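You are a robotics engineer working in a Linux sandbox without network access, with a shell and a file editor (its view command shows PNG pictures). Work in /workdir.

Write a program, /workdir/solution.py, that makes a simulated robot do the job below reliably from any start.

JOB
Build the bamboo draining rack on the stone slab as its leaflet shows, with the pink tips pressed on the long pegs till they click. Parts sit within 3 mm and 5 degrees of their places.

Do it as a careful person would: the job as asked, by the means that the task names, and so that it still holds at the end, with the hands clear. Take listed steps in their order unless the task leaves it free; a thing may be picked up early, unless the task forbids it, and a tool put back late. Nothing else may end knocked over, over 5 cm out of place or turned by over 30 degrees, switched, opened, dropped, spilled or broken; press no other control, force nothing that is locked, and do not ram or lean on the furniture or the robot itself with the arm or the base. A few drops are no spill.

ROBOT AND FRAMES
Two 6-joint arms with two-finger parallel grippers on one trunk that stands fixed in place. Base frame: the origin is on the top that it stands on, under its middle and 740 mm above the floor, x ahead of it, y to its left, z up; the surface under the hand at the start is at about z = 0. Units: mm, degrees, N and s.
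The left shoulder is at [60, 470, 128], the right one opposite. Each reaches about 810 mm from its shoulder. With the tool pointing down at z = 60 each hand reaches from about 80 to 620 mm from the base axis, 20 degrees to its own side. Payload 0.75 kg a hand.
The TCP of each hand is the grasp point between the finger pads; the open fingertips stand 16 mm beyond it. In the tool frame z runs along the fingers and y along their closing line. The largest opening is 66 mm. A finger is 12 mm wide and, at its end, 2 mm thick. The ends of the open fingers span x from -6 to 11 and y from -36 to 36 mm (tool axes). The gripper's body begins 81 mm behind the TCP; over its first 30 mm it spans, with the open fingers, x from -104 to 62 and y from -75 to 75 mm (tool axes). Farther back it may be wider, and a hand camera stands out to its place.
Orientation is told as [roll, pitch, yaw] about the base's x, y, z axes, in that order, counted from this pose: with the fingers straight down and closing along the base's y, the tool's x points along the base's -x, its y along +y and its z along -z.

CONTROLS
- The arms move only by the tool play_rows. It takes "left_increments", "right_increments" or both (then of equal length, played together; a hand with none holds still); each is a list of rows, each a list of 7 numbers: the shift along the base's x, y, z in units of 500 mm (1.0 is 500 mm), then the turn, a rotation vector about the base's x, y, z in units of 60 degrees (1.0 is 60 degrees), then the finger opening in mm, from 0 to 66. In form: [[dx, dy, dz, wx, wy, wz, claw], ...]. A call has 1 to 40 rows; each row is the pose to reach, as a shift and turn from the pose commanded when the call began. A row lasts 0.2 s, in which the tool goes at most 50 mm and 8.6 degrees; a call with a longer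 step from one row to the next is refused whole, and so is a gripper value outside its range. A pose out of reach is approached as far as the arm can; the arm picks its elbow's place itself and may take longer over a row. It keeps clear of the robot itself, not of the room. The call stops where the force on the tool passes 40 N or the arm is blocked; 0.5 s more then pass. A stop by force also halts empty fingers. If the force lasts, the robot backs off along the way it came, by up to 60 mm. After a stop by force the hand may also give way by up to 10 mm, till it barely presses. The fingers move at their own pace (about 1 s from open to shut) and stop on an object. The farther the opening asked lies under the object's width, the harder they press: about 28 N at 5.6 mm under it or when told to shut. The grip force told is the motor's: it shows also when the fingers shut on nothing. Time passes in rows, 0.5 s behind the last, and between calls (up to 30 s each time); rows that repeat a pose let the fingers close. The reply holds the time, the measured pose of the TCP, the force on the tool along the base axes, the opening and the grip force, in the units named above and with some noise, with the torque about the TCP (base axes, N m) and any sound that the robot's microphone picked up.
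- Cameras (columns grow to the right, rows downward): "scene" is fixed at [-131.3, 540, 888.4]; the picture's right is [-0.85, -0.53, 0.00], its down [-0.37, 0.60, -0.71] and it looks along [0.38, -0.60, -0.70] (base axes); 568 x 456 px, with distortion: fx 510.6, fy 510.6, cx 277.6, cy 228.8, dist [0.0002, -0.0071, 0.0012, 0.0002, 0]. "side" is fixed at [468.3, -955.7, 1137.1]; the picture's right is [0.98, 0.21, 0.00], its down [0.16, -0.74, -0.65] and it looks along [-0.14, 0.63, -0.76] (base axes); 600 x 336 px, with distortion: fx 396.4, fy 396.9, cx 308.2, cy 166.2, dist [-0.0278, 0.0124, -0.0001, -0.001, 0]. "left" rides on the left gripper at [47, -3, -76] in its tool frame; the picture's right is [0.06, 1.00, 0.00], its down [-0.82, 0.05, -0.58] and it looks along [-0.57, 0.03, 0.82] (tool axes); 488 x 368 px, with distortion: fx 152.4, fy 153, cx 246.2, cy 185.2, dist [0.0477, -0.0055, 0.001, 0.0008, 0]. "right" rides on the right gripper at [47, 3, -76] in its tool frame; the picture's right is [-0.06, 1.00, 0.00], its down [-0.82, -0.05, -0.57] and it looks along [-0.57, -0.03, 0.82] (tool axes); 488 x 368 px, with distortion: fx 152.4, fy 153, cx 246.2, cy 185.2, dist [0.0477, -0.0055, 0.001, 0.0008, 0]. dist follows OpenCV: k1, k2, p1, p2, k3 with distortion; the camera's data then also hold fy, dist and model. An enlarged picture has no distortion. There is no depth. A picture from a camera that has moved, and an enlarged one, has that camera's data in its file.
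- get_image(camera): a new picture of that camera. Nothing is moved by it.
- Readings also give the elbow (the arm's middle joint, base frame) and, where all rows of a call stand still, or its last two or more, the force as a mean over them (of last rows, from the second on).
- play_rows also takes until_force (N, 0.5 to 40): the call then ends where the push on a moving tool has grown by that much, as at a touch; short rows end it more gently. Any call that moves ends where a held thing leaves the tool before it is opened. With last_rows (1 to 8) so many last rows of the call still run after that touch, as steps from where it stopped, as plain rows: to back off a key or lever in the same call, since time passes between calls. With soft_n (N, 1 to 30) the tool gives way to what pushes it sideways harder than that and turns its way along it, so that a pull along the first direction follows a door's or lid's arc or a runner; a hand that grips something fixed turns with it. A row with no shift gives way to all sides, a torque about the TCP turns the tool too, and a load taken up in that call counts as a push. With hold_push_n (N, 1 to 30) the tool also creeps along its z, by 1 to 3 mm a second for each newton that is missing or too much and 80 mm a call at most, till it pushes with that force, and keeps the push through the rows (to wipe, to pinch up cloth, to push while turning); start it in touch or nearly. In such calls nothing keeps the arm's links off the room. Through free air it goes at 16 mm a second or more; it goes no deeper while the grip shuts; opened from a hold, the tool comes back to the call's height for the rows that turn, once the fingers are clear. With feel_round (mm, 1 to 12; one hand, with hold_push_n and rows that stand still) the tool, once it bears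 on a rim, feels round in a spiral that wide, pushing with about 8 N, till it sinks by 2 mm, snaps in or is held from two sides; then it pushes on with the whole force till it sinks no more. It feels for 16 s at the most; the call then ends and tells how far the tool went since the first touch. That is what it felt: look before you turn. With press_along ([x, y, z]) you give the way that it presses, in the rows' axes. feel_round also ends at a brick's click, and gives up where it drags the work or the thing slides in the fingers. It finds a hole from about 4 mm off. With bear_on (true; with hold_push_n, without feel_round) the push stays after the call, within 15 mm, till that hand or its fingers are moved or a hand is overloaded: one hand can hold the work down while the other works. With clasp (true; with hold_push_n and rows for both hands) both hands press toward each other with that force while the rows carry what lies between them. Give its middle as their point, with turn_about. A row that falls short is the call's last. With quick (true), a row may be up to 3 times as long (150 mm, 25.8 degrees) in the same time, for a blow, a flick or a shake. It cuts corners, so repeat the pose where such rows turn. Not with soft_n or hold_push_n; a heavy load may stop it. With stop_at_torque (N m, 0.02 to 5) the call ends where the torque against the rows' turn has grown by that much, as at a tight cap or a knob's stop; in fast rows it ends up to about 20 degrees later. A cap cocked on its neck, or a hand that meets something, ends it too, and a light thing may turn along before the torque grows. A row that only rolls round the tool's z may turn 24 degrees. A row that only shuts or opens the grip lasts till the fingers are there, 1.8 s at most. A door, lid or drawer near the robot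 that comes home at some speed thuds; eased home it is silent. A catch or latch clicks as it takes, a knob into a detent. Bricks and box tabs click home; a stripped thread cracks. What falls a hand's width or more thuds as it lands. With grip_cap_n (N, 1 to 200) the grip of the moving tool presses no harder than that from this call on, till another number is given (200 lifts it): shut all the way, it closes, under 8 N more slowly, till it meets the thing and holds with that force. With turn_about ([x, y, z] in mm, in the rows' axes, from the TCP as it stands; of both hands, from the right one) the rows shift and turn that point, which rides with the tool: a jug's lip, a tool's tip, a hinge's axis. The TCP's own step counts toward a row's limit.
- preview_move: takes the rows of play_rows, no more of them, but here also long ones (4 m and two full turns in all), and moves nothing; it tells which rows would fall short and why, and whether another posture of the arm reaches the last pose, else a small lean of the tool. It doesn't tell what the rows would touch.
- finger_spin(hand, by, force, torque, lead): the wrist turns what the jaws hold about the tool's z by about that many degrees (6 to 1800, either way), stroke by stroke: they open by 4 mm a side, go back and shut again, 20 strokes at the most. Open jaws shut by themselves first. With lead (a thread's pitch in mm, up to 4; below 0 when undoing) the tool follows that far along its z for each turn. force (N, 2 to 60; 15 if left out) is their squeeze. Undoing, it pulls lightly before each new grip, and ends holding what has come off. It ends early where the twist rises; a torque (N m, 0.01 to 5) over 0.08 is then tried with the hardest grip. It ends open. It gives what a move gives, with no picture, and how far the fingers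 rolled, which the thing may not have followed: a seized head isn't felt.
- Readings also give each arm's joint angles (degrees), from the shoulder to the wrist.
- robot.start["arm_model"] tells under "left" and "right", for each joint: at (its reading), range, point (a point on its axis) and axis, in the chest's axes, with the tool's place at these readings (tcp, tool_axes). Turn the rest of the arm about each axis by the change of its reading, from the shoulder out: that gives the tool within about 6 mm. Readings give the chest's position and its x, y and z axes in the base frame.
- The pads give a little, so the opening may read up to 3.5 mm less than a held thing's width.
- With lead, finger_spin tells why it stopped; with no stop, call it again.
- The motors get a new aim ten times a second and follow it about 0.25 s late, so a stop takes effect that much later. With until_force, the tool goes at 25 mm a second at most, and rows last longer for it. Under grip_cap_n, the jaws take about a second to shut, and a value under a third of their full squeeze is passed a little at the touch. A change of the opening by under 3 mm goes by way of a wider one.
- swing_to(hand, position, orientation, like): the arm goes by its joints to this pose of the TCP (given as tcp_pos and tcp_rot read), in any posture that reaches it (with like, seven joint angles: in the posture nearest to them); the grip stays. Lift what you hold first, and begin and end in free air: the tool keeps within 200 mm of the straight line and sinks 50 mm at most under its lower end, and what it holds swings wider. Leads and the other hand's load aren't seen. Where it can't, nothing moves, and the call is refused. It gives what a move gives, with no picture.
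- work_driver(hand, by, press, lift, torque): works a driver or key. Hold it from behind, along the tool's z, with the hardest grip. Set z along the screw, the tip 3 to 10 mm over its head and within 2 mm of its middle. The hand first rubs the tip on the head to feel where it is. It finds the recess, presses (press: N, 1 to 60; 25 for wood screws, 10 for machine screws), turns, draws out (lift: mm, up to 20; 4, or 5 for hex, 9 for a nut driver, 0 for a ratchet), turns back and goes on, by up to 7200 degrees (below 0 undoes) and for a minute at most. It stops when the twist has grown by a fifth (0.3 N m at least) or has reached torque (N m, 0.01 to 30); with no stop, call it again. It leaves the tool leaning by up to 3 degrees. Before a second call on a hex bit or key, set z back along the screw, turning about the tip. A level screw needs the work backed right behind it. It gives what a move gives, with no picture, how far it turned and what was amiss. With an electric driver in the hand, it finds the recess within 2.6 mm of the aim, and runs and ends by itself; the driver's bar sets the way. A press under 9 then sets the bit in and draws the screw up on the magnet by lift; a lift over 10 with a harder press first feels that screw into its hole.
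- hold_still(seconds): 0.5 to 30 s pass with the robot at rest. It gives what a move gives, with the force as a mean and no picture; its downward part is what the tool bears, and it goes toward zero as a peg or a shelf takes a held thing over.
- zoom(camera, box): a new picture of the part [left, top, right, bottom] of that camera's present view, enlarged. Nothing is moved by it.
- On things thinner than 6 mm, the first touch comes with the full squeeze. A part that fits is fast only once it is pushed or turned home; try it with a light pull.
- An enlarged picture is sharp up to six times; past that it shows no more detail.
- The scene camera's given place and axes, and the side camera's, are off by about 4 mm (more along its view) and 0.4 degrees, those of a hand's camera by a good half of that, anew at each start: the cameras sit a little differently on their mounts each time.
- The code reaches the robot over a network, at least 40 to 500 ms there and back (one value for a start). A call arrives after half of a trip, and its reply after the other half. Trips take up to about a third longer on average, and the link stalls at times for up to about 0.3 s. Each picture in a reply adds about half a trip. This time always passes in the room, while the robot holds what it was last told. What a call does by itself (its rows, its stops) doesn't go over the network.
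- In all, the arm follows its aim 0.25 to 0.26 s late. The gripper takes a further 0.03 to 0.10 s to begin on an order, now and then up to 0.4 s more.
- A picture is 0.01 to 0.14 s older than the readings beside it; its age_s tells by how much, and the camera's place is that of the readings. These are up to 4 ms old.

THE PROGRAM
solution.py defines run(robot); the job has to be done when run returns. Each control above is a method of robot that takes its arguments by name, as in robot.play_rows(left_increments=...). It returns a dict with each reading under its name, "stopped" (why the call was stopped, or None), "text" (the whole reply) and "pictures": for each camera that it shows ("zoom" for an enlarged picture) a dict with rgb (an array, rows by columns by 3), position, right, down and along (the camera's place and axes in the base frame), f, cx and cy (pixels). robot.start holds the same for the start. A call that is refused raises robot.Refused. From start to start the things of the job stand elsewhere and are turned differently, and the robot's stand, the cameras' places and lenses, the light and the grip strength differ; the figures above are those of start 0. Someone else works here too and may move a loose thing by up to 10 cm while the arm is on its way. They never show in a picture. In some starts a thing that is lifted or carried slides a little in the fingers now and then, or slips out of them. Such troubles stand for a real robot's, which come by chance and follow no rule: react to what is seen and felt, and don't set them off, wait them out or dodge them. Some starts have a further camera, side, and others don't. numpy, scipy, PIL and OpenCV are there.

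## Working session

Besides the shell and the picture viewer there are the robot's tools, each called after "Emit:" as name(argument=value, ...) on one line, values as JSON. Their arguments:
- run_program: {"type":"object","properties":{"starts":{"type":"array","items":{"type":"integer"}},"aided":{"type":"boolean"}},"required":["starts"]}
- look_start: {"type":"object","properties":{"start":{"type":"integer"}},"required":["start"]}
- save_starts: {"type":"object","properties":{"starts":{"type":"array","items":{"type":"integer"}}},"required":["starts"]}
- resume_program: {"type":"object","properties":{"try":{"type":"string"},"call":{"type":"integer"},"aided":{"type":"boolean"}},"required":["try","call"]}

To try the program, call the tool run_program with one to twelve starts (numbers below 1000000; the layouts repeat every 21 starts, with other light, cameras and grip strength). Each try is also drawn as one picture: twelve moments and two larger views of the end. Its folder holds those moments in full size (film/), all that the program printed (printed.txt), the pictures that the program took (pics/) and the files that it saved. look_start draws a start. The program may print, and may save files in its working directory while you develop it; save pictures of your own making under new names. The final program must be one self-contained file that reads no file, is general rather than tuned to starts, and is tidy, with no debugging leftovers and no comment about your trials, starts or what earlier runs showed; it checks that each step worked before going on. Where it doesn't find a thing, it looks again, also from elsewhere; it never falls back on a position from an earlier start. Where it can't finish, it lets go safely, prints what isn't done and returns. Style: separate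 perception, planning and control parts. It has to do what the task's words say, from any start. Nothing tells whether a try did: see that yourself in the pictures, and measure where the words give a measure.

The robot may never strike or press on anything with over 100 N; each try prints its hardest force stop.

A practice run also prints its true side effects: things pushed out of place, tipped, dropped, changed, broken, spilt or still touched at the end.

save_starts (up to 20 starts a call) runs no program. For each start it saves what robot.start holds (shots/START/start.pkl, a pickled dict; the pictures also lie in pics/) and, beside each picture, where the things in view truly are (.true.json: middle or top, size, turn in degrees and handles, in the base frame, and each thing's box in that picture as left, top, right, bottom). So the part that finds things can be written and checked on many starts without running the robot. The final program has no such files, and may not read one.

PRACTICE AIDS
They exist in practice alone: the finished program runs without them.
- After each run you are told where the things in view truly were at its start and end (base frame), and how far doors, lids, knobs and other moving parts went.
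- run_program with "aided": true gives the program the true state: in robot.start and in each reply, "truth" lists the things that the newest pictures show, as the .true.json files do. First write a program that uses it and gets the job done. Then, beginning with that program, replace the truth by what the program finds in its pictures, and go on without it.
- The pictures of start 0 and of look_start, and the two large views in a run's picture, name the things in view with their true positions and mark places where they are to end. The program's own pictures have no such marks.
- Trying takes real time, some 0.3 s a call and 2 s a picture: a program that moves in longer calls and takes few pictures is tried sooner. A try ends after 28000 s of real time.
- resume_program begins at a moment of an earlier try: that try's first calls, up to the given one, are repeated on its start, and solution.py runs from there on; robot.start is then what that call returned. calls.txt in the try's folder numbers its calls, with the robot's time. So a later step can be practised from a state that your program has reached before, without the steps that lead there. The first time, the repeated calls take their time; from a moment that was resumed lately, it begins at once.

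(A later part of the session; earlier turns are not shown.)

```bash
cd /workdir; cat src/00_math.py src/10_shapes.py src/56_search.py src/57_scene.py src/58_seats.py
```

```text
"""Builds the bamboo draining rack on its slab with two soft arms and their hand cameras.

Perception fits edge models of the parts to the pictures and keeps all poses, with each arm's
calibration, in one Kalman filter. Planning picks clear, reachable grasps. Control closes the
loop over the joints' friction and feels the parts home. Units are mm, radians and N.
"""
import itertools
import re
from collections import namedtuple
from contextlib import contextmanager, suppress
from functools import cache

import cv2
import numpy as np
from scipy.spatial.transform import Rotation

cv2.setNumThreads(1)

DEG = np.pi / 180
UP = np.array([0.0, 0.0, 1.0])
TOOL_DOWN = np.diag([-1.0, 1.0, -1.0])


# ======================================================================== poses

def unit(v):
    return v / np.maximum(np.linalg.norm(v, axis=-1, keepdims=True), 1e-9)


def wrap(angle):
    return (angle + np.pi) % (2 * np.pi) - np.pi


def skew(v):
    return np.array([[0, -v[2], v[1]], [v[2], 0, -v[0]], [-v[1], v[0], 0]])


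def turn(rotvec):
    return cv2.Rodrigues(np.asarray(rotvec, float).reshape(3, 1))[0]


def turn_of(matrix):
    return Rotation.from_matrix(matrix).as_rotvec()


def pose(position=(0, 0, 0), rotation=None):
    result = np.eye(4)
    result[:3, 3] = position
    if rotation is not None:
        result[:3, :3] = rotation
    return result


def flat(x, y, z=0.0, yaw=0.0):
    return pose((x, y, z), turn(UP * yaw))


def yaw_of(frame):
    return np.arctan2(frame[1, 0], frame[0, 0])


def inverse(frame):
    return pose(-frame[:3, :3].T @ frame[:3, 3], frame[:3, :3].T)


def from_twist(twist):
    return pose(twist[:3], turn(twist[3:]))


def to_twist(frame):
    return np.r_[frame[:3, 3], turn_of(frame[:3, :3])]


def carry(frame, points):
    return np.asarray(points, float) @ frame[:3, :3].T + frame[:3, 3]


def adjoint(frame):
    """Maps a small motion in the frame's own axes to one about the base's origin."""
    result = np.zeros((6, 6))
    result[:3, :3] = result[3:, 3:] = frame[:3, :3]
    result[:3, 3:] = skew(frame[:3, 3]) @ frame[:3, :3]
    return result


def spread(shift, angle):
    """Six standard deviations from those of the shift (mm) and of the turn (degrees)."""
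    return np.r_[np.broadcast_to(shift, 3), np.broadcast_to(angle, 3) * DEG]


# ======================================================================== perception: shapes

def tone(rgb):
    """Brightness and two hues on a log scale, so that exposure and colour cast only shift them."""
    logs = np.log(np.asarray(rgb, np.float32) + 10)
    return logs @ np.array([[1 / 6, 1, -0.7], [1 / 6, 0, 1.4], [1 / 6, -1, -0.7]], np.float32)


TABLE, STONE, BAMBOO, PINK, WHITE, GREEN, STEEL = range(7)
TONES = tone([(150, 152, 155), (88, 90, 94), (205, 152, 85), (210, 145, 140), (215, 212, 208),
              (58, 68, 64), (150, 150, 150)])


class Shape:
    """A rigid part as boxes and upright cones, with points along the edges that it can show."""

    STEP = 1.5

    def __init__(self, material):
        self.material = material
        self.boxes, self.cones, self.holes, self.rows = [], [], [], []

    def add_box(self, low, high):
        self.boxes.append((low, high))

    def add_point(self, corner, along, face, other, fillet):
        """A point of the edge, rounded by the fillet, between two faces with the given normals."""
        face, other = np.array(face, float), np.array(other, float)
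        self.rows.append(np.r_[corner - fillet * (face + other) / (1 + face @ other), along, face, other, fillet, 0])

    def add_line(self, start, end, face, other, fillet, margin=1.0):
        start, end = np.array(start, float), np.array(end, float)
        along = unit(end - start)
        for s in np.arange(margin + self.STEP / 2, np.linalg.norm(end - start) - margin, self.STEP):
            self.add_point(start + s * along, along, face, other, fillet)

    def add_ring(self, x, y, z, radius, face=(0, 1), other=(0, 1), fillet=0.0):
        """A circular edge; the normals of its faces are given as (outward, upward)."""
        count = int(max(12, 2 * np.pi * radius / self.STEP))
        for angle in np.arange(count) * 2 * np.pi / count:
            out = np.array([np.cos(angle), np.sin(angle), 0])
            self.add_point(out * radius + (x, y, z), np.cross(UP, out), out * face[0] + UP * face[1],
                           out * other[0] + UP * other[1], fillet)

    def add_hole(self, x, y, z, radius, through=1e4):
        self.holes.append((x, y, z, radius, through))
        self.add_ring(x, y, z, radius)

    def add_turned(self, x, y, profile, material=None):
        """A turned solid from its profile of (radius, height, fillet), bottom first."""
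        normals = [(0, -1)]
        for (r0, z0, f0), (r1, z1, f1) in zip(profile, profile[1:]):
            normals.append(unit(np.array([z1 - z0, r0 - r1], float)))
            if z1 > z0:
                self.cones.append((x, y, r0, z0, r1, z1, self.material if material is None else material))
            if z1 > z0 and r0 == r1:
                for z in np.arange(z0 + f0 + self.STEP / 2, z1 - f1, self.STEP):
                    self.rows += [np.r_[x, y, z, UP, np.zeros(6), r0, side] for side in (-1, 1)]
        for (radius, z, fillet), face, other in zip(profile, normals, normals[1:] + [(0, 1)]):
            self.add_ring(x, y, z, radius, face, other, fillet)

    def add_prism(self, outline, half_width, fillet):
        """The edges of an anticlockwise outline in x and z, drawn out along y."""
        corners = np.array([(x, 0, z) for x, z in outline], float)
        across = np.array([0.0, 1.0, 0.0])
        for before, here, after in zip(np.roll(corners, 1, 0), corners, np.roll(corners, -1, 0)):
            face, last = unit(np.cross(across, after - here)), unit(np.cross(across, here - before))
            for side in (-across, across):
                self.add_line(here + side * half_width, after + side * half_width, face, side, fillet)
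            if last @ (after - here) < 0:
                self.add_line(here - across * half_width, here + across * half_width, face, last, fillet)

    def add_block(self, half_length, half_width, height, fillet):
        self.add_box((-half_length, -half_width, 0), (half_length, half_width, height))
        self.add_prism([(-half_length, 0), (half_length, 0), (half_length, height), (-half_length, height)],
                       half_width, fillet)

    def finish(self):
        self.rows = np.array(self.rows)
        self.rank = (np.arange(len(self.rows)) * 0.381966) % 1
        self.fillet = np.where(self.rows[:, 13] == 0, self.rows[:, 12], 0)
        self.boxes = np.array(self.boxes, float).reshape(-1, 2, 3)
        corners = [c for box in self.boxes for c in box]
        for x, y, r0, z0, r1, z1, _ in self.cones:
            corners += [(x - max(r0, r1), y - max(r0, r1), z0), (x + max(r0, r1), y + max(r0, r1), z1)]
        self.low, self.high = np.min(corners, 0), np.max(corners, 0)
        self.round = not len(self.boxes)
        low, high = (self.low, self.high) if self.round else (self.boxes[:, 0].min(0), self.boxes[:, 1].max(0))
        self.middle, self.size = (low + high) / 2, high - low
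        return self

    def edges(self, eye):
        """Edge points and their tangents as seen from the eye, in the part's frame, and which show both faces."""
        centre, along, face, other = (self.rows[:, i:i + 3] for i in (0, 3, 6, 9))
        radius, side = self.rows[:, 12:13], self.rows[:, 13:14]
        sight = eye - centre
        normal, outward = unit(np.cross(along, sight)), unit(face + other)
        normal *= np.where(side != 0, side, np.sign(np.sum(normal * outward, 1, keepdims=True)))
        both = (np.sum(face * sight, 1) > 0) & (np.sum(other * sight, 1) > 0)
        normal[both] = outward[both]
        return centre + radius * normal, along, both & (np.sum(face * other, 1) < 0.99)

    @staticmethod
    def enter(low, high, eye, rays):
        """Which rays meet a box, at what distance and through the face of which axis."""
        a, b = (low - eye) / rays, (high - eye) / rays
        near, far = np.minimum(a, b), np.maximum(a, b)
        first = np.maximum(np.maximum(near[:, 0], near[:, 1]), near[:, 2])
        last = np.minimum(np.minimum(far[:, 0], far[:, 1]), far[:, 2])
        return (first < last) & (last > 0), first, near

    def cast(self, eye, rays):
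        """For each ray: distance to the first hit, the normal there and the material."""
        depth = np.full(len(rays), np.inf)
        normal = np.zeros((len(rays), 3))
        material = np.full(len(rays), self.material)
        for low, high in self.boxes:
            meets, first, near = self.enter(low, high, eye, rays)
            hit = np.flatnonzero(meets & (first < depth))
            depth[hit], normal[hit] = first[hit], -np.eye(3)[near[hit].argmax(1)] * np.sign(rays[hit])
        for x, y, r0, z0, r1, z1, stuff in self.cones:
            origin = eye - (x, y, z0)
            slope = (r1 - r0) / (z1 - z0)
            base = r0 + slope * origin[2]
            a = rays[:, 0] ** 2 + rays[:, 1] ** 2 - (slope * rays[:, 2]) ** 2
            b = rays[:, :2] @ origin[:2] - base * slope * rays[:, 2]
            square = b * b - a * (origin[:2] @ origin[:2] - base * base)
            wall = (-b - np.sqrt(np.abs(square))) / np.where(np.abs(a) < 1e-12, 1e-12, a)
            height = origin[2] + wall * rays[:, 2]
            hit = (square > 0) & (height > 0) & (height < z1 - z0) & (wall > 0) & (wall < depth)
            outward = unit(origin[:2] + wall[hit, None] * rays[hit, :2])
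            depth[hit], material[hit] = wall[hit], stuff
            normal[hit] = unit(np.c_[outward, np.full(len(outward), -slope)])
            for level, radius, sign in ((z1 - z0, r1, 1), (0, r0, -1)):
                lid = (level - origin[2]) / rays[:, 2]
                inside = np.sum((origin[:2] + lid[:, None] * rays[:, :2]) ** 2, 1) < radius ** 2
                hit = inside & (lid > 0) & (lid < depth)
                depth[hit], normal[hit], material[hit] = lid[hit], UP * sign, stuff
        hit = np.flatnonzero(np.isfinite(depth))
        points = eye + depth[hit, None] * rays[hit]
        for x, y, z, radius, through in self.holes:
            inside = (np.hypot(points[:, 0] - x, points[:, 1] - y) < radius) & (np.abs(points[:, 2] - z) < 0.1)
            normal[hit[inside]] = -UP
            leave = points[inside] - rays[hit[inside]] / rays[hit[inside], 2:] * through
            depth[hit[inside][np.hypot(leave[:, 0] - x, leave[:, 1] - y) < radius]] = np.inf
        return depth, normal, material


SLAB_TOP, PIN_HEIGHT, PIN_X, GAUGE = 14.0, 8.0, 112.5, 50.0
RAIL_HEIGHT, NOTCH_FLOOR, NOTCHES, DOWEL_X, DOWEL_HEIGHT = 24.0, 16.0, (-135.0, -90.0, -45.0, 0.0), 95.0, 13.0
BAR_HEIGHT, BAR_LAP, PLATE_HEIGHT = 20.0, 6.0, 14.0
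LONG_PEG, SHORT_PEG, SPIGOT, PEG_FOOT = 125.0, 80.0, 10.0, 20.0
HOLDER_TOP, HOLDER_FLOOR, HOLDER_PITCH, HOLDER_ROWS = 26.0, 6.0, 41.0, 22.0
TIP_RADIUS, TIP_HEIGHT = 8.5, 18.5
CUP_RADIUS, CUP_HEIGHT = 21.7, 105.0
EASED = 0.6


def slab_shape():
    shape = Shape(STONE)
    shape.add_box((-160, -80, 4), (160, 80, SLAB_TOP))
    for s in (-1, 1):
        shape.add_line((-160, s * 80, SLAB_TOP), (160, s * 80, SLAB_TOP), UP, (0, s, 0), 2.5, 6)
        shape.add_line((s * 160, -80, SLAB_TOP), (s * 160, 80, SLAB_TOP), UP, (s, 0, 0), 2.5, 6)
        for x in (-PIN_X, PIN_X):
            shape.add_turned(x, s * GAUGE, [(3, SLAB_TOP, 0), (3, SLAB_TOP + PIN_HEIGHT, 1)], STEEL)
    return shape.finish()


def rail_shape():
    shape = Shape(BAMBOO)
    outline, ends = [(-155, 0), (155, 0), (155, RAIL_HEIGHT)], [155]
    for x in NOTCHES[::-1]:
        high, low = x + 10.35, x - 10.35
        outline += [(high, RAIL_HEIGHT), (high, NOTCH_FLOOR), (low, NOTCH_FLOOR), (low, RAIL_HEIGHT)]
        ends += [high, low]
        shape.add_hole(x, 0, NOTCH_FLOOR, 6.5)
    shape.add_prism(outline + [(-155, RAIL_HEIGHT)], 11, EASED)
    shape.add_box((-155, -11, 0), (155, 11, NOTCH_FLOOR))
    for high, low in np.reshape(ends + [-155], (-1, 2)):
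        shape.add_box((low, -11, 0), (high, 11, RAIL_HEIGHT))
    shape.add_turned(DOWEL_X, 0, [(4, RAIL_HEIGHT, 0), (4, RAIL_HEIGHT + DOWEL_HEIGHT, 1.2)])
    return shape.finish()


def bar_shape():
    shape = Shape(BAMBOO)
    outline = [(72, 0), (72, BAR_HEIGHT), (-72, BAR_HEIGHT), (-72, 0)]
    for x in (-GAUGE, GAUGE):
        outline += [(x - 11.5, 0), (x - 11.5, BAR_LAP), (x + 11.5, BAR_LAP), (x + 11.5, 0)]
        shape.add_hole(x, 0, BAR_HEIGHT, 6.5, BAR_HEIGHT - BAR_LAP)
    shape.add_prism(outline, 10, EASED)
    shape.add_box((-72, -10, BAR_LAP), (72, 10, BAR_HEIGHT))
    for low, high in ((-72, -GAUGE - 11.5), (11.5 - GAUGE, GAUGE - 11.5), (GAUGE + 11.5, 72)):
        shape.add_box((low, -10, 0), (high, 10, BAR_LAP))
    return shape.finish()


def plate_shape():
    shape = Shape(BAMBOO)
    shape.add_block(72, 29, PLATE_HEIGHT, EASED)
    for x, radius in ((-GAUGE, 4.6), (0, 22.4), (GAUGE, 4.6)):
        shape.add_hole(x, 0, PLATE_HEIGHT, radius, PLATE_HEIGHT)
    return shape.finish()


def peg_shape(length):
    shape = Shape(BAMBOO)
    neck = length - SPIGOT
    top = [(6, neck, 1.0), (4, neck, 0), (4, length, 1.2)] if length == LONG_PEG else [(6, length, 1.8)]
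    shape.add_turned(0, 0, [(6, 0, 1.8)] + top)
    return shape.finish()


def holder_shape():
    shape = Shape(GREEN)
    shape.add_block(75.5, 37, HOLDER_TOP, 0.0)
    return shape.finish()


def tip_shape():
    shape = Shape(PINK)
    shape.add_turned(0, 0, [(TIP_RADIUS, 0, 0.5), (TIP_RADIUS, TIP_HEIGHT - 4, 0.5), (4.5, TIP_HEIGHT, 0.5)])
    return shape.finish()


def cup_shape():
    shape = Shape(WHITE)
    shape.add_turned(0, 0, [(CUP_RADIUS, 0, 2), (CUP_RADIUS, CUP_HEIGHT, 0.6)])
    shape.add_hole(0, 0, CUP_HEIGHT, 18)
    return shape.finish()


SHAPES = {"slab": slab_shape(), "rail": rail_shape(), "bar": bar_shape(), "plate": plate_shape(),
          "long peg": peg_shape(LONG_PEG), "short peg": peg_shape(SHORT_PEG), "holder": holder_shape(),
          "tip": tip_shape(), "cup": cup_shape()}


# ======================================================================== perception: a part that fell

def laid(shape):
    """The pose that puts a part's middle at the origin and its long axis along x."""
    return pose(rotation=turn((0, 90 * DEG * shape.round, 0))) @ pose(-shape.middle)


def lookalikes(kind, frame):
    """The poses in which a part has much the same outline as when it lies along the x axis of a frame."""
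    if kind == "tip":
        frame = pose(frame[:3, 3])
        turns = [turn(UP * yaw * DEG) for yaw in range(0, 360, 30)] + [turn((0, pitch * DEG, 0)) for pitch in (-90, 90)]
    else:
        turns = [turn(UP * yaw * DEG) @ turn((roll * DEG, 0, 0))
                 for yaw in ((0, 180) if kind in ("rail", "long peg", "cup") else (0,))
                 for roll in ((0, 90, 180, 270) if kind in ("rail", "bar") else (0,))]
    return [frame @ pose(rotation=rotation) @ laid(SHAPES[kind]) for rotation in turns]


class Search:
    """Finds a part that may lie anyhow, by where views show its material and the known things don't explain it."""

    LEVELS = np.arange(5, 72, 6)

    def __init__(self, belief, thing):
        self.belief, self.thing, self.maps = belief, thing, {}
        self.broad = thing.kind == "plate"
        half = np.abs(laid(thing.shape)[:3, :3] @ thing.shape.size) * (0.48, 0.45 if self.broad else 0.35, 0.35)
        self.length, self.body = half[0], box_points(-half, half, half[0] / 8 + 5)

    def maps_of(self, view):
        """For each pixel, the distance of the known things and how much it speaks for the part or against it."""
        if view not in self.maps:
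            camera, material, (width, height) = view.camera(), self.thing.shape.material, view.picture.size
            pixels = np.moveaxis(np.mgrid[0.5:height:2, 0.5:width:2], 0, -1)[..., ::-1]
            placed = [(other.shape, other.pose()) for other in self.belief.things if other is not self.thing]
            depth, _, expected, _ = trace(placed, camera[:3, 3], view.picture.rays(pixels) @ camera[:3, :3].T)
            depth, explained = (cv2.resize(image.reshape(pixels.shape[:2]).astype(np.float32), None, fx=2, fy=2, interpolation=cv2.INTER_NEAREST)
                                for image in (depth, expected == material))
            share = view.materials[material].astype(np.float32)
            explained = cv2.dilate(explained, disc(1 + view.picture.focal[0] / 250))[:height, :width]
            self.maps[view] = depth, share * (1 - 0.9 * explained) - 1.3 * (1 - share)
        return self.maps[view]

    def gain(self, views, points):
        total = np.zeros(points.shape[:-1])
        for view in views:
            depth, gain = self.maps_of(view)
            pixels, shown = view.pixels(points)
            x, y = np.moveaxis(np.clip(np.rint(pixels), 0, view.picture.size - 1).astype(int), -1, 0)
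            total += gain[y, x] * (shown & (np.linalg.norm(points - view.camera()[:3, 3], axis=-1) < depth[y, x]))
        return total

    def grow(self, views, seed):
        """The score and the frame of the best way to lay the part through a point."""
        random, count = self.belief.random, 2400
        pitches = np.where(random.random(count) < 0.5, 0, np.minimum(random.uniform(0, 115 if self.thing.shape.round else 50, count), 90))
        angles = np.c_[random.uniform(-np.pi, np.pi, count), -pitches * DEG, np.zeros(count)]
        along = Rotation.from_euler("ZYX", angles).apply((self.length, 0, 0)) * random.uniform(-1, 1, (count, 1))
        trials = np.c_[seed + along + random.normal(size=(count, 3)) * (3, 3, 6), angles]
        scale = np.r_[1, 1, 1, 1 / self.length, 1 / self.length, self.broad / 30]
        for width in (10, 8, 6, 4, 3, 2, 1.5, 1):
            points = Rotation.from_euler("ZYX", trials[:, 3:]).as_matrix() @ self.body.T + trials[:, :3, None]
            scores = self.gain(views, np.swapaxes(points, 1, 2)).mean(1) - trials[:, 2] / 1000 - 0.1 * np.abs(np.sin(2 * trials[:, 4]))
            best = trials[np.argsort(-scores)[:15]]
            trials = np.vstack([best, np.repeat(best, 20, 0) + random.normal(size=(300, 6)) * random.random((300, 6)) * width * scale])
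        return scores.max(), pose(best[0, :3], Rotation.from_euler("ZYX", best[0, 3:]).as_matrix())

    def frames(self, views, region):
        """Likely frames, best first, along whose x axis the part lies within a region of the grid."""
        inside = region[::2, ::2]
        seeds = np.array([np.c_[GRID[::2, ::2][inside], np.full(inside.sum(), level)] for level in self.LEVELS])
        volume = np.zeros(inside.shape + (len(self.LEVELS),), np.float32)
        volume[inside] = self.gain(views, seeds).T
        gains = (volume - 0.8 * cv2.blur(np.maximum(volume, 0), (19, 19)) - self.LEVELS / 1000)[inside].T.ravel()
        found = [self.grow(views, seeds.reshape(-1, 3)[i]) for i in peaks(gains, seeds.reshape(-1, 3), 0.4, 45, 4)]
        return [frame for score, frame in sorted(found, key=lambda pair: -pair[0]) if score > 0.1]

# ======================================================================== perception: the scene

COUNTS = {"slab": 1, "rail": 2, "plate": 1, "bar": 4, "holder": 1, "cup": 1, "tip": 4}
LARGE, SMALL = ("slab", "rail", "plate", "bar", "holder"), ("cup", "tip")
UNSEEN_HEIGHT = 245
NOWHERE = flat(-3000, 0, 0, -np.pi / 2)
WORKTOP = np.all((GRID > (-50, -640)) & (GRID < (740, 480)), -1)


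def around(frame, radius):
    """Points that span a patch round a pose."""
    return frame[:3, 3] + radius * np.vstack([np.eye(3)[:2], -np.eye(3)[:2]])


def sliding(thing, shift, angle):
    """The doubt of a thing that may have slid and turned on what bears it, and the frame in which that is given."""
    spins_unseen = thing.shape.round and abs(thing.pose()[2, 2]) > 0.99
    return spread((shift, shift, 0.01), (0.01, 0.01, 0.01 if spins_unseen else angle)), pose(thing.middle())


def tumbled(thing):
    """The doubt of a part that was found by its rough outline, and the frame in which that is given."""
    angles = (14, 14, 0.01) if thing.kind == "tip" else (5, 5, 0.01) if thing.shape.round else (8, 4, 4)
    return spread(3 if thing.kind == "tip" else 5, angles), thing.pose() @ pose(thing.shape.middle)


class Scene:
    """What is known of the table, and the ways to learn more."""

    def __init__(self, belief):
        self.belief, self.clutter = belief, np.full(CELLS, UNSEEN_HEIGHT, np.float32)

    def of_kind(self, kind):
        return [thing for thing in self.belief.things if thing.kind == kind]

    def loose(self, kind):
        return [thing for thing in self.of_kind(kind) if not thing.built]

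    def family(self, root):
        """A thing with all that stands on it."""
        return [root] + [member for thing in self.belief.things if thing.parent is root for member in self.family(thing)]

    def missing(self, kinds):
        return [kind for kind in kinds if len(self.of_kind(kind)) < COUNTS[kind]]

    def look(self, eye, points=None):
        """Fits one picture, enlarged round the points if any are given; returns the support of the things in it."""
        picture = eye.shot(None if points is None else eye.box_round(points, 3))
        return eye.observe(picture, self.belief.things)

    def view(self, eye, picture=None):
        """Fits a whole picture and keeps it for finding things."""
        picture = picture or eye.shot()
        eye.observe(picture, self.belief.things)
        return View(eye, picture)

    def close_view(self, view, spot, radius):
        """An enlarged view of the space round a spot, taken from where the given view was."""
        eye = view.eye
        return View(eye, eye.shot(eye.box_round(spot + box_points(-np.ones(3), np.ones(3), 2) * radius, 5)), view.table)

    def create(self, kind):
        """A new thing, not yet placed; a holder comes with its pegs."""
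        thing = self.belief.add(Thing(kind, NOWHERE), np.zeros(6))
        if kind == "holder":
            for peg, y in (("long peg", HOLDER_ROWS), ("short peg", -HOLDER_ROWS)):
                for x in (np.arange(4) - 1.5) * HOLDER_PITCH:
                    self.belief.add(Thing(peg, flat(x, y, HOLDER_FLOOR), thing), spread((0.7, 0.7, 0.1), (0.8, 0.8, 0.01)))
        return thing

    def taken(self, frame, root):
        """Whether another thing stands where this one is proposed."""
        for other in self.belief.things:
            if other.parent is None and other is not root:
                inside = carry(inverse(other.pose()), frame[:3, 3])[:2]
                if np.all(np.abs(inside) < other.shape.high[:2] + 4) and (other.kind != "slab" or root.kind == "holder"):
                    return True
        return False

    def merit(self, root, frame, views, fallen):
        """Puts a thing at a pose and fits it to the views that show it best; returns how well they bear it out."""
        self.belief.put(root, None, frame, np.zeros(6))
        self.belief.loosen(root, *tumbled(root) if fallen else sliding(root, 60, 15))
        family, marks = self.family(root), []

        def showing(view):
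            pixels, shown = view.pixels(carry(frame, box_points(root.shape.low, root.shape.high, 25)))
            return shown.mean() ** 4 * view.picture.focal[0] / np.linalg.norm(view.camera()[:3, 3] - frame[:3, 3])

        for rank, view in enumerate(sorted(views, key=showing, reverse=True)[:3]):
            with view.eye.back_at(view.stance):
                if rank == 0 and not fallen:
                    self.belief.tie(root, view.eye.node, 6, 3)
                support = view.eye.observe(view.picture, family)
            matches = {thing: view.agreement(self.belief.things, thing) for thing in support}
            if matches.get(root):
                values = [support[thing] * min(1, match[0] / 0.8) for thing, match in matches.items() if match]
                marks.append(((support[root] * min(1, matches[root][0] / 0.8) + np.mean(values)) / 2, matches[root][1]))
        return np.mean(marks, 0) if marks else np.zeros(2)

    def adopt(self, root, frames, views, fallen=False):
        """Gives a thing the best of several poses, if the views bear that out."""
        before, trials = self.belief.snapshot(), []
        for frame in frames:
            merit, shading = self.merit(root, frame, views, fallen)
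            trials.append((merit + 0.5 * shading * (fallen or root.kind == "rail"), merit, self.belief.snapshot()))
            self.belief.restore(before)
        _, merit, state = max(trials, key=lambda trial: trial[0])
        self.belief.restore(state if merit > 0.55 else before)
        return merit > 0.55

    def locate(self, root, frames, views_of):
        """Tries likely poses on the table for a thing, either way round if that matters; True once one is borne out."""
        while frames:
            frame = frames.pop(0)
            spins = (0, np.pi) if root.kind in ("rail", "holder") else (np.pi * (frame[:3, 0] @ root.pose()[:3, 0] < 0),)
            if not self.taken(frame, root) and self.adopt(root, [frame @ flat(0, 0, 0, spin) for spin in spins], views_of(frame)):
                return True
        return False

    def discover(self, kinds, views, views_of=None):
        """Adds the things of these kinds that the views show and that aren't known yet."""
        for kind in self.missing(kinds):
            frames = find(kind, views, WORKTOP)
            while frames and self.missing([kind]):
                thing = self.create(kind)
                if not self.locate(thing, frames, views_of or (lambda frame: views)):
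                    for member in self.family(thing):
                        self.belief.remove(member)

    def review(self, views):
        """With the cameras now calibrated by first guesses, finds the large things anew in all views together."""
        for thing in list(self.belief.things):
            self.belief.remove(thing)
        self.belief.cov *= 2
        self.discover(LARGE, views)

# ======================================================================== planning: the leaflet

STEPS = {"rail": 2, "bar": 4, "plate": 1, "long peg": 4, "tip": 4, "short peg": 4, "cup": 1}
TIP_SEAT = LONG_PEG - SPIGOT + 1.2


class Seat:
    """Where a part belongs, as a pose on another thing or on the table, and how deep it goes in after its first touch."""

    def __init__(self, kind, base, frame, depth):
        self.kind, self.base, self.frame, self.depth, self.part = kind, base, frame, depth, None
        reach = {"rail": PIN_X, "bar": GAUGE, "plate": GAUGE}.get(kind, 0)
        self.keys = np.array([(-reach, 0, 0), (reach, 0, 0)])

    def pose(self):
        return self.frame if self.base is None else self.base.pose() @ self.frame

    def spun(self, spin):
        return Seat(self.kind, self.base, self.frame @ flat(0, 0, 0, spin), self.depth)

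    def miss(self, thing):
        """How far the part's mating points lie beside and above their places."""
        off = carry(inverse(self.pose()) @ thing.pose(), self.keys) - self.keys
        return np.linalg.norm(off[:, :2], axis=1).max(), off[:, 2].max()


def seats_for(kind, scene):
    slab, rail_top = scene.of_kind("slab")[0], SLAB_TOP + RAIL_HEIGHT
    bar_foot = SLAB_TOP + NOTCH_FLOOR - BAR_LAP
    if kind == "rail":
        return [Seat(kind, slab, flat(0, y, SLAB_TOP), PIN_HEIGHT) for y in (-GAUGE, GAUGE)]
    if kind == "bar":
        return [Seat(kind, slab, flat(x, 0, bar_foot, np.pi / 2), rail_top - bar_foot) for x in NOTCHES]
    if kind == "plate":
        return [Seat(kind, slab, flat(DOWEL_X, 0, rail_top, np.pi / 2), DOWEL_HEIGHT)]
    if kind == "tip":
        return [Seat(kind, peg, flat(0, 0, TIP_SEAT), LONG_PEG - TIP_SEAT) for peg in scene.of_kind("long peg") if peg.built]
    if kind == "cup":
        return [Seat(kind, slab, flat(DOWEL_X, 0, SLAB_TOP), RAIL_HEIGHT + PLATE_HEIGHT)]
    return [Seat(kind, slab, flat(x, y, PEG_FOOT), bar_foot + BAR_HEIGHT - PEG_FOOT)
            for x in (NOTCHES[:2] if kind == "long peg" else NOTCHES[2:]) for y in (-GAUGE, GAUGE)]
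```

```bash
cd /workdir; cat src/60_room.py src/65_grasps.py src/70_arm.py
```

```text
# ======================================================================== planning: room to move

def finger_points():
    """One finger in slices, in tool axes, with y counted from its pad."""
    levels, slices = (-81, -57, -42, FINGERTIP_Z), []
    bounds = ((-27.5, -27.5, -22, -1), (7, 7, 5.8, 0), (24, 24, 24.5, 9), (42, 32.5, 31.5, 2))
    for z in (FINGERTIP_Z, 8, 0, -10, -20, -31, -42, -57, -70):
        x0, y0, x1, y1 = (np.interp(z, levels, bound) for bound in bounds)
        slices.append(box_points((x0, y0, z), (x1, y1, z), 8))
    return np.vstack(slices)


HIGHEST = 330.0
FINGER_POINTS = finger_points()
BODY_POINTS = np.vstack([box_points((-23, -76, -98), (23, 76, -74), 12), box_points((23, -11, -93), (63, 11, -71), 11),
                         carry(pose((-82.5, 0, -102), turn((0, 24 * DEG, 0))), box_points((-23, -22, -24), (23, 22, 0), 12)),
                         box_points((-60, -22, -134), (-36, 22, -110), 12), box_points((-36, -24, -134), (-24, 24, -80), 14),
                         box_points((-42, -42, -230), (42, 42, -134), 28)])


def gripper_points(opening):
    finger = FINGER_POINTS + (0, opening / 2, 0)
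    return np.vstack([finger, finger * (1, -1, 1), BODY_POINTS])


def raised(frame, height):
    return pose(UP * height) @ frame


# The radius, by height, that the robot keeps clear of the open gripper round an arm's base.
BASE_HEIGHTS, BASE_RADII = (55, 76, 89, 92, 165, 200), (90, 132, 132, 60, 60, 0)
OPEN_GRIPPER = gripper_points(WIDE_OPEN)


def intrusion(chain, tool, leeway=0):
    """How far the gripper, up to the leeway higher or lower, reaches into the space round the arm's base."""
    points = carry(tool, OPEN_GRIPPER)
    heights = np.clip(np.mean(BASE_HEIGHTS[1:3]), points[:, 2] - leeway, points[:, 2] + leeway)
    return np.max(np.interp(heights, BASE_HEIGHTS, BASE_RADII) - np.linalg.norm(points[:, :2] - chain.shoulder[:2], axis=1))


def attainable(chain, tool, lift=0):
    """A pose raised by the lift, and moved level till it is neither too near the arm's base nor too far from it."""
    tool, outward = raised(tool, lift), unit((tool[:3, 3] - chain.shoulder) * (1, 1, 0))
    for _ in range(2):
        tool = pose(outward * max(intrusion(chain, tool, np.clip(lift, 0, 20)) + 8, 0)) @ tool
    return chain.within_reach(tool)


class Terrain:
    """The height of everything on the table, on a grid, grown sideways by several margins."""

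    MARGINS, WEIGHTS = (3, 6, 9, 15, 24), np.array([20, 5, 2, 0.7, 0.3])

    def __init__(self, solids, clutter):
        height = np.zeros(CELLS, np.float32)
        for corners in sorted(solids, key=lambda corners: corners[:, 2].max()):
            outline = np.rint(16 * (corners[:, 1::-1] - CORNER[::-1]) / CELL).astype(np.int32)
            cv2.fillConvexPoly(height, cv2.convexHull(outline), float(corners[:, 2].max()), cv2.LINE_8, 4)
        height = np.maximum(height, clutter)
        self.grown = np.array([cv2.dilate(height, disc(margin / CELL)) for margin in self.MARGINS])

    def depths(self, points):
        """For each margin, how far the lowest of the points lies under the terrain."""
        rows, columns = cells_of(points)
        return np.max(self.grown[:, rows, columns] - points[:, 2], 1)

    def crowding(self, points):
        """Nought where the points have room, more as they come near things or into them."""
        return float(self.WEIGHTS @ np.clip(self.depths(points) / 12, 0, 3))

    def lift(self, points):
        """How far the points have to rise to pass well over everything."""
        return float(self.depths(points)[-1]) + 16


def route(arm, terrain, points, goal):
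    """True tool poses to a goal: straight up, across above everything, straight down."""
    start = arm.tool()
    first, last = arm.joints_for(start), arm.joints_for(goal)
    sweep = np.linalg.norm(carry(goal, points) - carry(start, points), axis=1).max()
    count = int(max(sweep / 36, np.abs(last - first).max() / (7 * DEG))) + 1
    tools = [start] + [arm.tool_at(first + (last - first) * i / count) for i in range(1, count)] + [goal]
    for _ in range(2):
        level = min(max(tool[2, 3] + terrain.lift(carry(tool, points)) for tool in tools), HIGHEST)
        tools = [attainable(arm.chain, tool, max(level - tool[2, 3], 0)) for tool in tools]
    return rise(arm, start, tools[0][2, 3]) + tools + rise(arm, goal, tools[-1][2, 3])[::-1] + [goal]


def rise(arm, tool, level):
    """Poses from just above the tool's up to a level, in steps that start gently."""
    height = level - tool[2, 3]
    steps = [step for step in (6, 16, 32, 52, 74, 98, 125, 160, 200, 240, 280) if step < height] + [height] * int(height > 3)
    return [attainable(arm.chain, tool, step) for step in steps]

# ======================================================================== planning: grasps

# How a kind of part is held: fingertip height over its foot, its width, offsets along it,
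# tilts about the closing line (degrees), and how many turns leave it looking the same.
Hold = namedtuple("Hold", "height width offsets tilts symmetry")
HOLDS = {"rail": Hold(5, 22, (18,), (0, 15, -15), 1),
         "bar": Hold(5, 20, (0, 16, -16, 32, -32), (0, 15, 30, -15), 2),
         "plate": Hold(3.5, 58, (0,), (0, 15, 30, -15), 2),
         "long peg": Hold(92, 12, (0,), (0, 12, 24, 34), 24),
         "short peg": Hold(54, 12, (0,), (0, 12, 24, 34), 24),
         "tip": Hold(4, 2 * TIP_RADIUS, (0,), (0, 9, 18, 27, 36, -12, -22, -32, -40), 24),
         "cup": Hold(78, 2 * CUP_RADIUS, (0,), (0, 12, 24, 34), 24)}
ASIDES = (10, -10, 19, -19)
EASY, RISKY, FAR = 9.0, 45.0, 1e3
HOVER, PULL = 25.0, 26.0

# A way to move a part: the arm, the tool's pose in the part's frame, the seat and the part's spin in it.
Move = namedtuple("Move", "cost arm thing grasp seat spin")


def grasp_of(hold, offset, tilt):
    fingertips = pose((offset, 0, hold.height), turn((0, -tilt * DEG, 0)) @ TOOL_DOWN)
    return fingertips @ pose((-FINGERTIP_X, 0, -FINGERTIP_Z))


def opening_for(terrain, tool, width):
    """The widest of a few openings round a width for which the fingers have room."""
    openings = np.minimum(width + np.array([20, 15, 10]), WIDE_OPEN)
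    room = [np.count_nonzero(terrain.depths(carry(tool, gripper_points(opening)))[:2] < 1) for opening in openings]
    return float(openings[np.argmax(room)])


def view_pose(arm, bearing, radius, tilt, height):
    """A tool pose by its bearing toward the middle of the table (degrees), its radius from the shoulder and its tilt."""
    swung = flat(*arm.chain.shoulder[:2], height, -np.sign(arm.chain.shoulder[1]) * bearing * DEG)
    return swung @ pose((radius, 0, 0), turn((0, -tilt * DEG, 0)) @ TOOL_DOWN)


@cache
def outline_points(shape):
    """Points round a part, in its own frame."""
    return box_points(shape.low, shape.high, 12)


def moving_points(arm):
    """Points round the gripper and what it holds, in tool axes."""
    load = [carry(arm.held.value, outline_points(arm.held.shape))] if arm.held else []
    return np.vstack([gripper_points(arm.grip if arm.held is None else arm.width())] + load)


def awkwardness(chain, tool):
    """Nought for an easy posture, FAR for one that the arm can't hold steadily."""
    stretch, wrist = chain.stretch(tool), tool[:3, 3] - chain.hand * tool[:3, 2] - chain.shoulder
    if stretch > 0.965 or np.hypot(*wrist[:2]) < 120:
        return FAR
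    q = chain.joints(tool)
    if chain.margin(q) < 4 * DEG or q[4] < 18 * DEG or abs(q[3]) > 100 * DEG:
        return FAR
    near = intrusion(chain, raised(tool, PULL / 2), PULL / 2) if stretch < 0.7 else -np.inf
    return ((max(0, stretch - 0.88) / 0.045) ** 2 + max(0, 1 - chain.margin(q) / (20 * DEG)) + 0.4 * abs(q[3]) + 0.1 * abs(q[5])
            + (max(0, near + 6) / 6) ** 2 + FAR * (near > 8))


class Grasps:
    """The ways in which an arm may hold a part: tool poses in its frame, by style and by spin about its axis."""

    def __init__(self, arm, thing):
        self.arm, self.thing, hold = arm, thing, HOLDS[thing.kind]
        self.spins = np.arange(max(hold.symmetry, 2)) * 2 * np.pi / max(hold.symmetry, 2)
        styles = list(itertools.product(hold.offsets, hold.tilts))
        firsts = [grasp_of(hold, offset, tilt) for offset, tilt in styles]
        self.dislikes = np.array([abs(offset) / 25 + (tilt / 26) ** 2 + 0.6 * (tilt < 0) for offset, tilt in styles])
        if arm.held is thing:
            firsts, self.dislikes = [inverse(thing.value)], np.zeros(1)
        self.poses = [[flat(0, 0, 0, spin) @ first for spin in self.spins] for first in firsts]

    def join(self, first, last, goal):
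        """The cheapest move from the cost tables of its two ends."""
        total = first[:, :, None] + last[:, None, :] + self.dislikes[:, None, None]
        if HOLDS[self.thing.kind].symmetry == 1:
            total = total + FAR * (1 - np.eye(len(self.spins)))
        style, start, end = np.unravel_index(np.argmin(total), total.shape)
        return Move(total[style, start, end], self.arm, self.thing, self.poses[style][start], goal, self.spins[end] - self.spins[start])


class Planner:
    """Chooses arms, grasps and resting places."""

    def __init__(self, arms, scene):
        self.arms, self.scene, self.shunned = arms, scene, []
        self.fixtures = [column(0, 0, 54, 0, 70), column(0, 0, 24, 0, 300)]
        self.beyond_robot = np.linalg.norm(GRID, axis=-1) > 75
        for arm in arms:
            x, y, _ = arm.chain.shoulder
            self.fixtures += [column(x, y, 108, 0, 14), column(x, y, 68, 0, 85), column(x, y, 54, 0, 165)]
            self.beyond_robot &= np.linalg.norm(GRID - (x, y), axis=-1) > 160

    def terrain(self, without=None):
        things = [thing for thing in self.scene.belief.things if thing is not without]
        solids = self.fixtures + [solid for thing in things for solid in solids_of(thing)]
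        return Terrain(solids, self.scene.clutter * self.beyond_robot)

    def shun(self, arm, tool, penalty):
        """Makes a tool pose that didn't work out, and those like it, dearer."""
        self.shunned.append((arm, tool, penalty))

    def penalty(self, arm, tool):
        return sum(penalty for other, failed, penalty in self.shunned
                   if other is arm and np.linalg.norm((tool - failed)[:3, 3]) < 12 and np.abs(tool - failed)[:3, :3].max() < 0.23)

    def cost(self, arm, terrain, thing, frame, grasp, aside=0):
        """The cost of a grasp of a part at a pose, with the jaws' middle that far aside of the part's."""
        hold, tool = HOLDS[thing.kind], frame @ grasp @ flat(0, aside)
        cost = awkwardness(arm.chain, tool) + abs(aside) / 8
        if cost >= FAR:
            return FAR
        gripper = gripper_points(min(hold.width + 2 * abs(aside) + 10, WIDE_OPEN))
        points = carry(tool, gripper)
        if np.linalg.norm(frame[:2, 3] - arm.chain.shoulder[:2]) < 165:
            points = np.vstack([points, carry(attainable(arm.chain, tool, 2 * PULL), gripper)])
        lift = terrain.lift(np.vstack([points, carry(frame, outline_points(thing.shape))]))
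        short = max(arm.chain.stretch(raised(tool, max(lift, thing.shape.high[2] - hold.height + HOVER))) - 0.96, 0)
        return cost + terrain.crowding(points) + (short / 0.015) ** 2 + self.penalty(arm, tool)

    def entry(self, arm, terrain, thing, grasp):
        """The cost of taking a grasp and how far aside to take it: a loose tip slides to the middle as the jaws shut."""
        best = (self.cost(arm, terrain, thing, thing.pose(), grasp), 0)
        if thing.kind == "tip" and best[0] > 2:
            best = min([best] + [(self.cost(arm, terrain, thing, thing.pose(), grasp, aside), aside) for aside in ASIDES])
        return best

    def costs(self, grasps, terrain, frame):
        """The cost of each grasp of a part at a pose."""
        return np.array([[self.cost(grasps.arm, terrain, grasps.thing, frame, grasp) for grasp in row] for row in grasps.poses])

    def first_costs(self, grasps, terrain):
        """The cost of taking each grasp where the part is now; in the hand, only the present one is to be had."""
        if grasps.arm.held is grasps.thing:
            return np.where(grasps.spins == 0, 0, FAR)[None]
        return np.array([[self.entry(grasps.arm, terrain, grasps.thing, grasp)[0] for grasp in row] for row in grasps.poses])

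    def pick_grasp(self, move):
        """The tool's pose in the part's frame before the jaws shut."""
        return move.grasp @ flat(0, self.entry(move.arm, self.terrain(move.thing), move.thing, move.grasp)[1])

    def able(self, thing):
        """The arms that may move a part."""
        return [arm for arm in self.arms if arm.held is thing] or self.arms

    def moves(self, things, seats):
        """For each seat, the best move there of each of the things by each arm, cheapest first."""
        found = [[] for _ in seats]
        starts = [self.terrain(thing) for thing in things]
        around = starts[0] if len(things) == 1 else self.terrain()
        for arm in self.able(things[0]):
            ends = [self.costs(Grasps(arm, things[0]), around, seat.pose()) for seat in seats]
            for thing, terrain in zip(things, starts):
                grasps = Grasps(arm, thing)
                first = self.first_costs(grasps, terrain)
                for options, seat, last in zip(found, seats, ends):
                    options.append(grasps.join(first, last, seat))
        return [sorted(options, key=lambda move: move.cost) for options in found]

    def detour(self, thing, seat):
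        """The best move to a free place on the table, at the cost of going on from there to the seat as well."""
        terrain, outline = self.terrain(thing), outline_points(thing.shape)
        givers = [Grasps(arm, thing) for arm in self.able(thing)]
        takers = [Grasps(arm, Thing(thing.kind, NOWHERE)) for arm in self.arms]
        giver, first = min(((grasps, self.first_costs(grasps, terrain)) for grasps in givers), key=lambda pair: pair[1].min())
        taker, last = min(((grasps, self.costs(grasps, terrain, seat.pose())) for grasps in takers), key=lambda pair: pair[1].min())
        shoulders = np.array([grasps.arm.chain.shoulder[:2] for grasps in (giver, taker)])
        spots = np.mgrid[90:560:20, -440:441:20].reshape(2, -1).T
        spots = spots[np.argsort(np.abs(np.linalg.norm(spots[:, None] - shoulders, axis=2) - 380).max(1))]
        yaws = np.arange(0, 360 / min(HOLDS[thing.kind].symmetry, 12), 30) * DEG
        frames = (flat(x, y, 0, yaw) for x, y in spots[:400] for yaw in yaws)
        options = [Move(FAR, *[None] * 5)]
        for frame in itertools.islice((frame for frame in frames if terrain.depths(carry(frame, outline))[-2] < 1), 30):
            move = giver.join(first, self.costs(giver, terrain, frame), Seat(thing.kind, None, frame, 0))
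            onward = taker.join(self.costs(taker, terrain, frame), last, seat)
            options.append(move._replace(cost=move.cost + onward.cost + 1.5 * (terrain.depths(carry(frame, outline))[-1] > 1)))
        return min(options, key=lambda move: move.cost)

    def next_move(self, things, seats):
        """A move to the seat that has the fewest easy ones, or by way of the table if it has none."""
        options = self.moves(things, seats)
        easy = [sum(move.cost < EASY for move in moves) for moves in options]
        index = min(range(len(seats)), key=lambda i: (easy[i] == 0, easy[i], -options[i][0].cost * (1 if easy[i] else -1)))
        move = options[index][0]
        if easy[index] or move.thing.kind.endswith("peg"):
            return move
        detour = min((self.detour(thing, seats[index]) for thing in things), key=lambda option: option.cost)
        return detour if detour.cost + 5 < move.cost else move

    def vantage(self, spot, height, used=()):
        """An arm and a tool pose from which its camera sees a spot well, if possible not from a place used before."""
        best = (np.inf, None, None)
        for arm in [arm for arm in self.arms if arm.held] or self.arms:
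            bearing, points, terrain = np.arctan2(*(spot - arm.chain.shoulder)[1::-1]), moving_points(arm), self.terrain(arm.held)
            for swing, tilt, ahead in itertools.product((0, 45, -45, 90, -90, 140, -140), (0, 14, 28), (0, 70, 150)):
                tool = flat(*spot[:2], height, bearing + swing * DEG) @ pose((-ahead, 0, 0), turn((0, -tilt * DEG, 0)) @ TOOL_DOWN)
                camera = tool @ arm.eye.node.value
                seen = carry(inverse(camera), spot)
                sight = spot + (0, 0, 25) + np.linspace(0.1, 0.9, 17)[:, None] * (camera[:3, 3] - spot)
                cost = (0.3 * awkwardness(arm.chain, tool) + max(terrain.lift(carry(tool, points)), 0) / 10 + ahead / 150
                        + 6 * abs(seen[1] / seen[2] + 0.4) + 3 * (terrain.depths(sight)[0] > 0) + abs(swing) / 200
                        + sum(3 * (np.linalg.norm(camera[:3, 3] - other) < 90) for other in used) + self.penalty(arm, tool))
                best = min(best, (cost, arm, tool), key=lambda option: option[0])
        return best[1:]

    def showing(self, arm, tool):
        """A pose above everything near the given one, where the held part is seen against something unlike it."""
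        thing, terrain, points = arm.held, self.terrain(arm.held), moving_points(arm)
        others = [(other.shape, other.pose()) for other in self.scene.belief.things if other is not thing]
        corners = carry(thing.value, box_points(thing.shape.low - 3, thing.shape.high + 3, 1e3))
        options = []
        for shift in itertools.product((0, 35, -35, 70, -70), repeat=2):
            spot = flat(*shift) @ tool
            spot = attainable(arm.chain, spot, max(terrain.lift(carry(spot, points)), 0))
            camera = (spot @ arm.eye.node.value)[:3, 3]
            behind = trace(others, camera, unit(carry(spot, corners) - camera))[2]
            options.append((np.sum(behind == thing.shape.material) + np.linalg.norm((spot - tool)[:3, 3]) / 70
                            + min(awkwardness(arm.chain, spot), 6) / 3, spot))
        return min(options, key=lambda option: option[0])[1]

# ======================================================================== control: one arm

FRICTION = np.array([0.27, 0.7, -0.6, 0.7, 0.3, 0.45]) * DEG
STIFFNESS = np.array([100e3, 245e3, 210e3, 200e3, 75e3, 100e3])
ROW_SHIFT, ROW_TURN, MOST_ROWS = 45.0, 8.0 * DEG, 40


class Trouble(Exception):
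    """A step didn't work out."""


def reading(reply, side):
    rotation = Rotation.from_euler("xyz", reply[side + "_tcp_rot"], degrees=True).as_matrix()
    return pose(reply[side + "_tcp_pos"], rotation @ TOOL_DOWN)


def shaking(sizes):
    """Joint offsets that swing to and fro across the friction band, so that the joints follow their aim."""
    return (np.asarray(sizes) * (-1.0) ** np.arange(len(sizes))[::-1])[:, None] * FRICTION


class Sag:
    """Learns how far each joint's command has to lie from its aim: a small offset and a part due to weight."""

    def __init__(self, chain):
        self.chain = chain
        self.value = np.tile([0, -0.14 * DEG], (6, 1))
        self.cov = np.tile(np.diag(np.square([0.08 * DEG, 0.04 * DEG])), (6, 1, 1))

    def features(self, q):
        return np.c_[np.ones(6), self.chain.weights(q)]

    def at(self, q):
        return np.sum(self.value * self.features(q), 1)

    def learn(self, q, miss):
        features = self.features(q)
        lever = np.einsum("jab,jb->ja", self.cov, features)
        gain = lever / (np.sum(lever * features, 1) + (0.11 * DEG) ** 2)[:, None]
        self.value += gain * np.clip(miss, -0.4 * DEG, 0.4 * DEG)[:, None]
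        self.cov -= gain[:, :, None] * lever[:, None, :]
        self.cov[:, 0, 0] += (0.015 * DEG) ** 2


class Arm:
    """Drives one soft arm to true poses."""

    SETTLE = np.linspace(1.7, 0.5, 10)

    def __init__(self, robot, belief, side):
        self.robot, self.side = robot, side
        self.chain = Chain(robot.start["arm_model"][side], np.array(robot.start["chest position"]))
        self.command = reading(robot.start, side)
        self.eye = HandEye(robot, belief, side, self.chain, self.command)
        self.hand, self.linkage, self.sag = self.eye.hand, self.eye.linkage, Sag(self.chain)
        self.reply, self.grip, self.held = robot.start, WIDE_OPEN, None
        self.aim, self.trim, self.clicked = self.linkage.q, np.zeros(6), False

    def tool(self):
        return self.hand.pose()

    def width(self):
        return self.reply[self.side + "_grip_width"]

    def joints_for(self, tool):
        return self.linkage.joints_for(tool @ inverse(self.hand.value))

    def tool_at(self, q):
        return self.linkage.tool_at(q) @ self.hand.value

    def command_for(self, q):
        return self.chain.tool(q + self.sag.at(q))

    def bearing(self, point, force):
        """The joint offsets that make the arm push with a force at a point."""
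        return self.chain.twists(self.linkage.q).T @ np.r_[force, np.cross(point, force)] / STIFFNESS

    def commands_for(self, joints):
        """The poses to command for these joint readings, with further ones between those that lie far apart."""
        commands, last = [], self.chain.joints(self.command)
        for aim in joints:
            q = aim + self.sag.at(aim) + self.trim
            step = to_twist(inverse(self.chain.tool(last)) @ self.chain.tool(q))
            count = int(max(np.linalg.norm(step[:3]) / ROW_SHIFT, np.linalg.norm(step[3:]) / ROW_TURN) * 1.1) + 1
            commands += [self.chain.tool(last + (q - last) * (i + 1) / count) for i in range(count)]
            last = q
        return commands

    def rows_to(self, commands):
        """Rows for the given poses, with the turn counted on past half a round."""
        rows, turned = [], np.zeros(3)
        for command in commands:
            short = turn_of(command[:3, :3] @ self.command[:3, :3].T)
            turned = min(short, short - 2 * np.pi * unit(short), key=lambda way: np.linalg.norm(way - turned))
            rows.append(np.r_[(command[:3, 3] - self.command[:3, 3]) / 500, turned / (60 * DEG), self.grip].tolist())
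        return rows

    def reaches(self, tool):
        """Asks the robot whether it would go all the way down to a true pose, with a little to spare."""
        above = [self.joints_for(attainable(self.chain, tool, height)) for height in range(124, 39, -12)]
        last = [self.joints_for(raised(tool, height)) for height in range(24, -5, -4)] + shaking([1.8] * 8)
        lead = self.commands_for(above[:1])
        rows = self.rows_to(lead[::-(len(lead) // 20 + 1)][::-1] + [self.command_for(q) for q in above[1:] + list(last)])
        try:
            short = self.robot.preview_move(**{self.side + "_increments": rows}).get(self.side + " hand would fall short")
        except self.robot.Refused:
            return True
        return all(int(row) < len(rows) - 10 for row in re.findall(r"\d+", str(short).split("(")[0]))

    def send(self, control, command, **arguments):
        """Makes one call that is to end with the given pose commanded, and takes in the reply."""
        try:
            self.reply = control(**arguments)
        except self.robot.Refused as refusal:
            raise Trouble(f"a move of the {self.side} arm was refused: {refusal}") from refusal
        self.command = command
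        self.clicked |= any(sound in self.reply["text"] for sound in ("snap", "click"))
        self.eye.follow(reading(self.reply, self.side), self.width())
        if self.reply["stopped"]:
            raise Trouble(f"the {self.side} arm was stopped: {self.reply['stopped']}")
        if "out of reach" in self.reply["text"]:
            raise Trouble(f"the {self.side} arm fell short on its way")

    def play(self, joints):
        """Commands these joint readings, one a row."""
        joints = np.clip(joints, *(self.chain.limits + (2 * DEG, -2 * DEG)).T)
        commands, self.aim = self.commands_for(joints), joints[-1]
        while commands:
            rows = list(itertools.takewhile(lambda row: np.linalg.norm(row[3:6]) * 60 < 160, self.rows_to(commands[:MOST_ROWS])))
            self.send(self.robot.play_rows, commands[len(rows) - 1], **{self.side + "_increments": rows})
            commands = commands[len(rows):]

    def anchor(self, q):
        """Sets the command outright: rows only add to it, so a stop or a shortfall leaves it unknown."""
        self.command, self.aim, self.trim = self.command_for(q), q, np.zeros(6)
        angles = Rotation.from_matrix(self.command[:3, :3] @ TOOL_DOWN).as_euler("xyz", degrees=True)
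        self.send(self.robot.swing_to, self.command, hand=self.side, position=self.command[:3, 3].tolist(),
                  orientation=angles.tolist(), like=self.reply[self.side + "_joint angles"])

    def follow(self, tools):
        """Goes through true poses in free air."""
        self.play([self.joints_for(tool) for tool in tools])
        if np.linalg.norm((self.tool() - self.tool_at(self.aim))[:3, 3]) > 18:
            raise Trouble(f"the {self.side} arm fell short of its aim")
        self.anchor(self.aim)

    def glide(self, tool, step=8.0, settle=True):
        """A short, straight move with the friction shaken out on the way; to settle, the shaking dies down slowly."""
        start = self.tool()
        twist = to_twist(inverse(start) @ tool)
        count = int(max(np.linalg.norm(twist[:3]) / step, np.linalg.norm(twist[3:]) / (3 * DEG))) + 1
        joints = [self.joints_for(start @ from_twist(twist * (i + 1) / count)) for i in range(count)]
        sizes = np.r_[np.full(count, 1.5), self.SETTLE[:len(self.SETTLE) * settle], 0]
        self.play(np.array(joints + [joints[-1]] * (len(sizes) - count)) + shaking(sizes))
        if settle and np.abs(self.aim - self.linkage.q).max() < 0.8 * DEG:
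            self.sag.learn(self.aim, self.aim - self.linkage.q)

    def correct(self):
        """Offsets the commands of the joints that stay well off their aims, till the arm next travels."""
        miss = self.aim - self.linkage.q
        self.trim += np.where(np.abs(miss) > 0.2 * DEG, 0.6 * np.clip(miss, -0.8 * DEG, 0.8 * DEG), 0)

        self.grip = float(opening)
        self.play([self.aim] * 3)

    def relax(self):
        """Takes the push out of the joints."""
        self.play([self.linkage.q] * 2)
```

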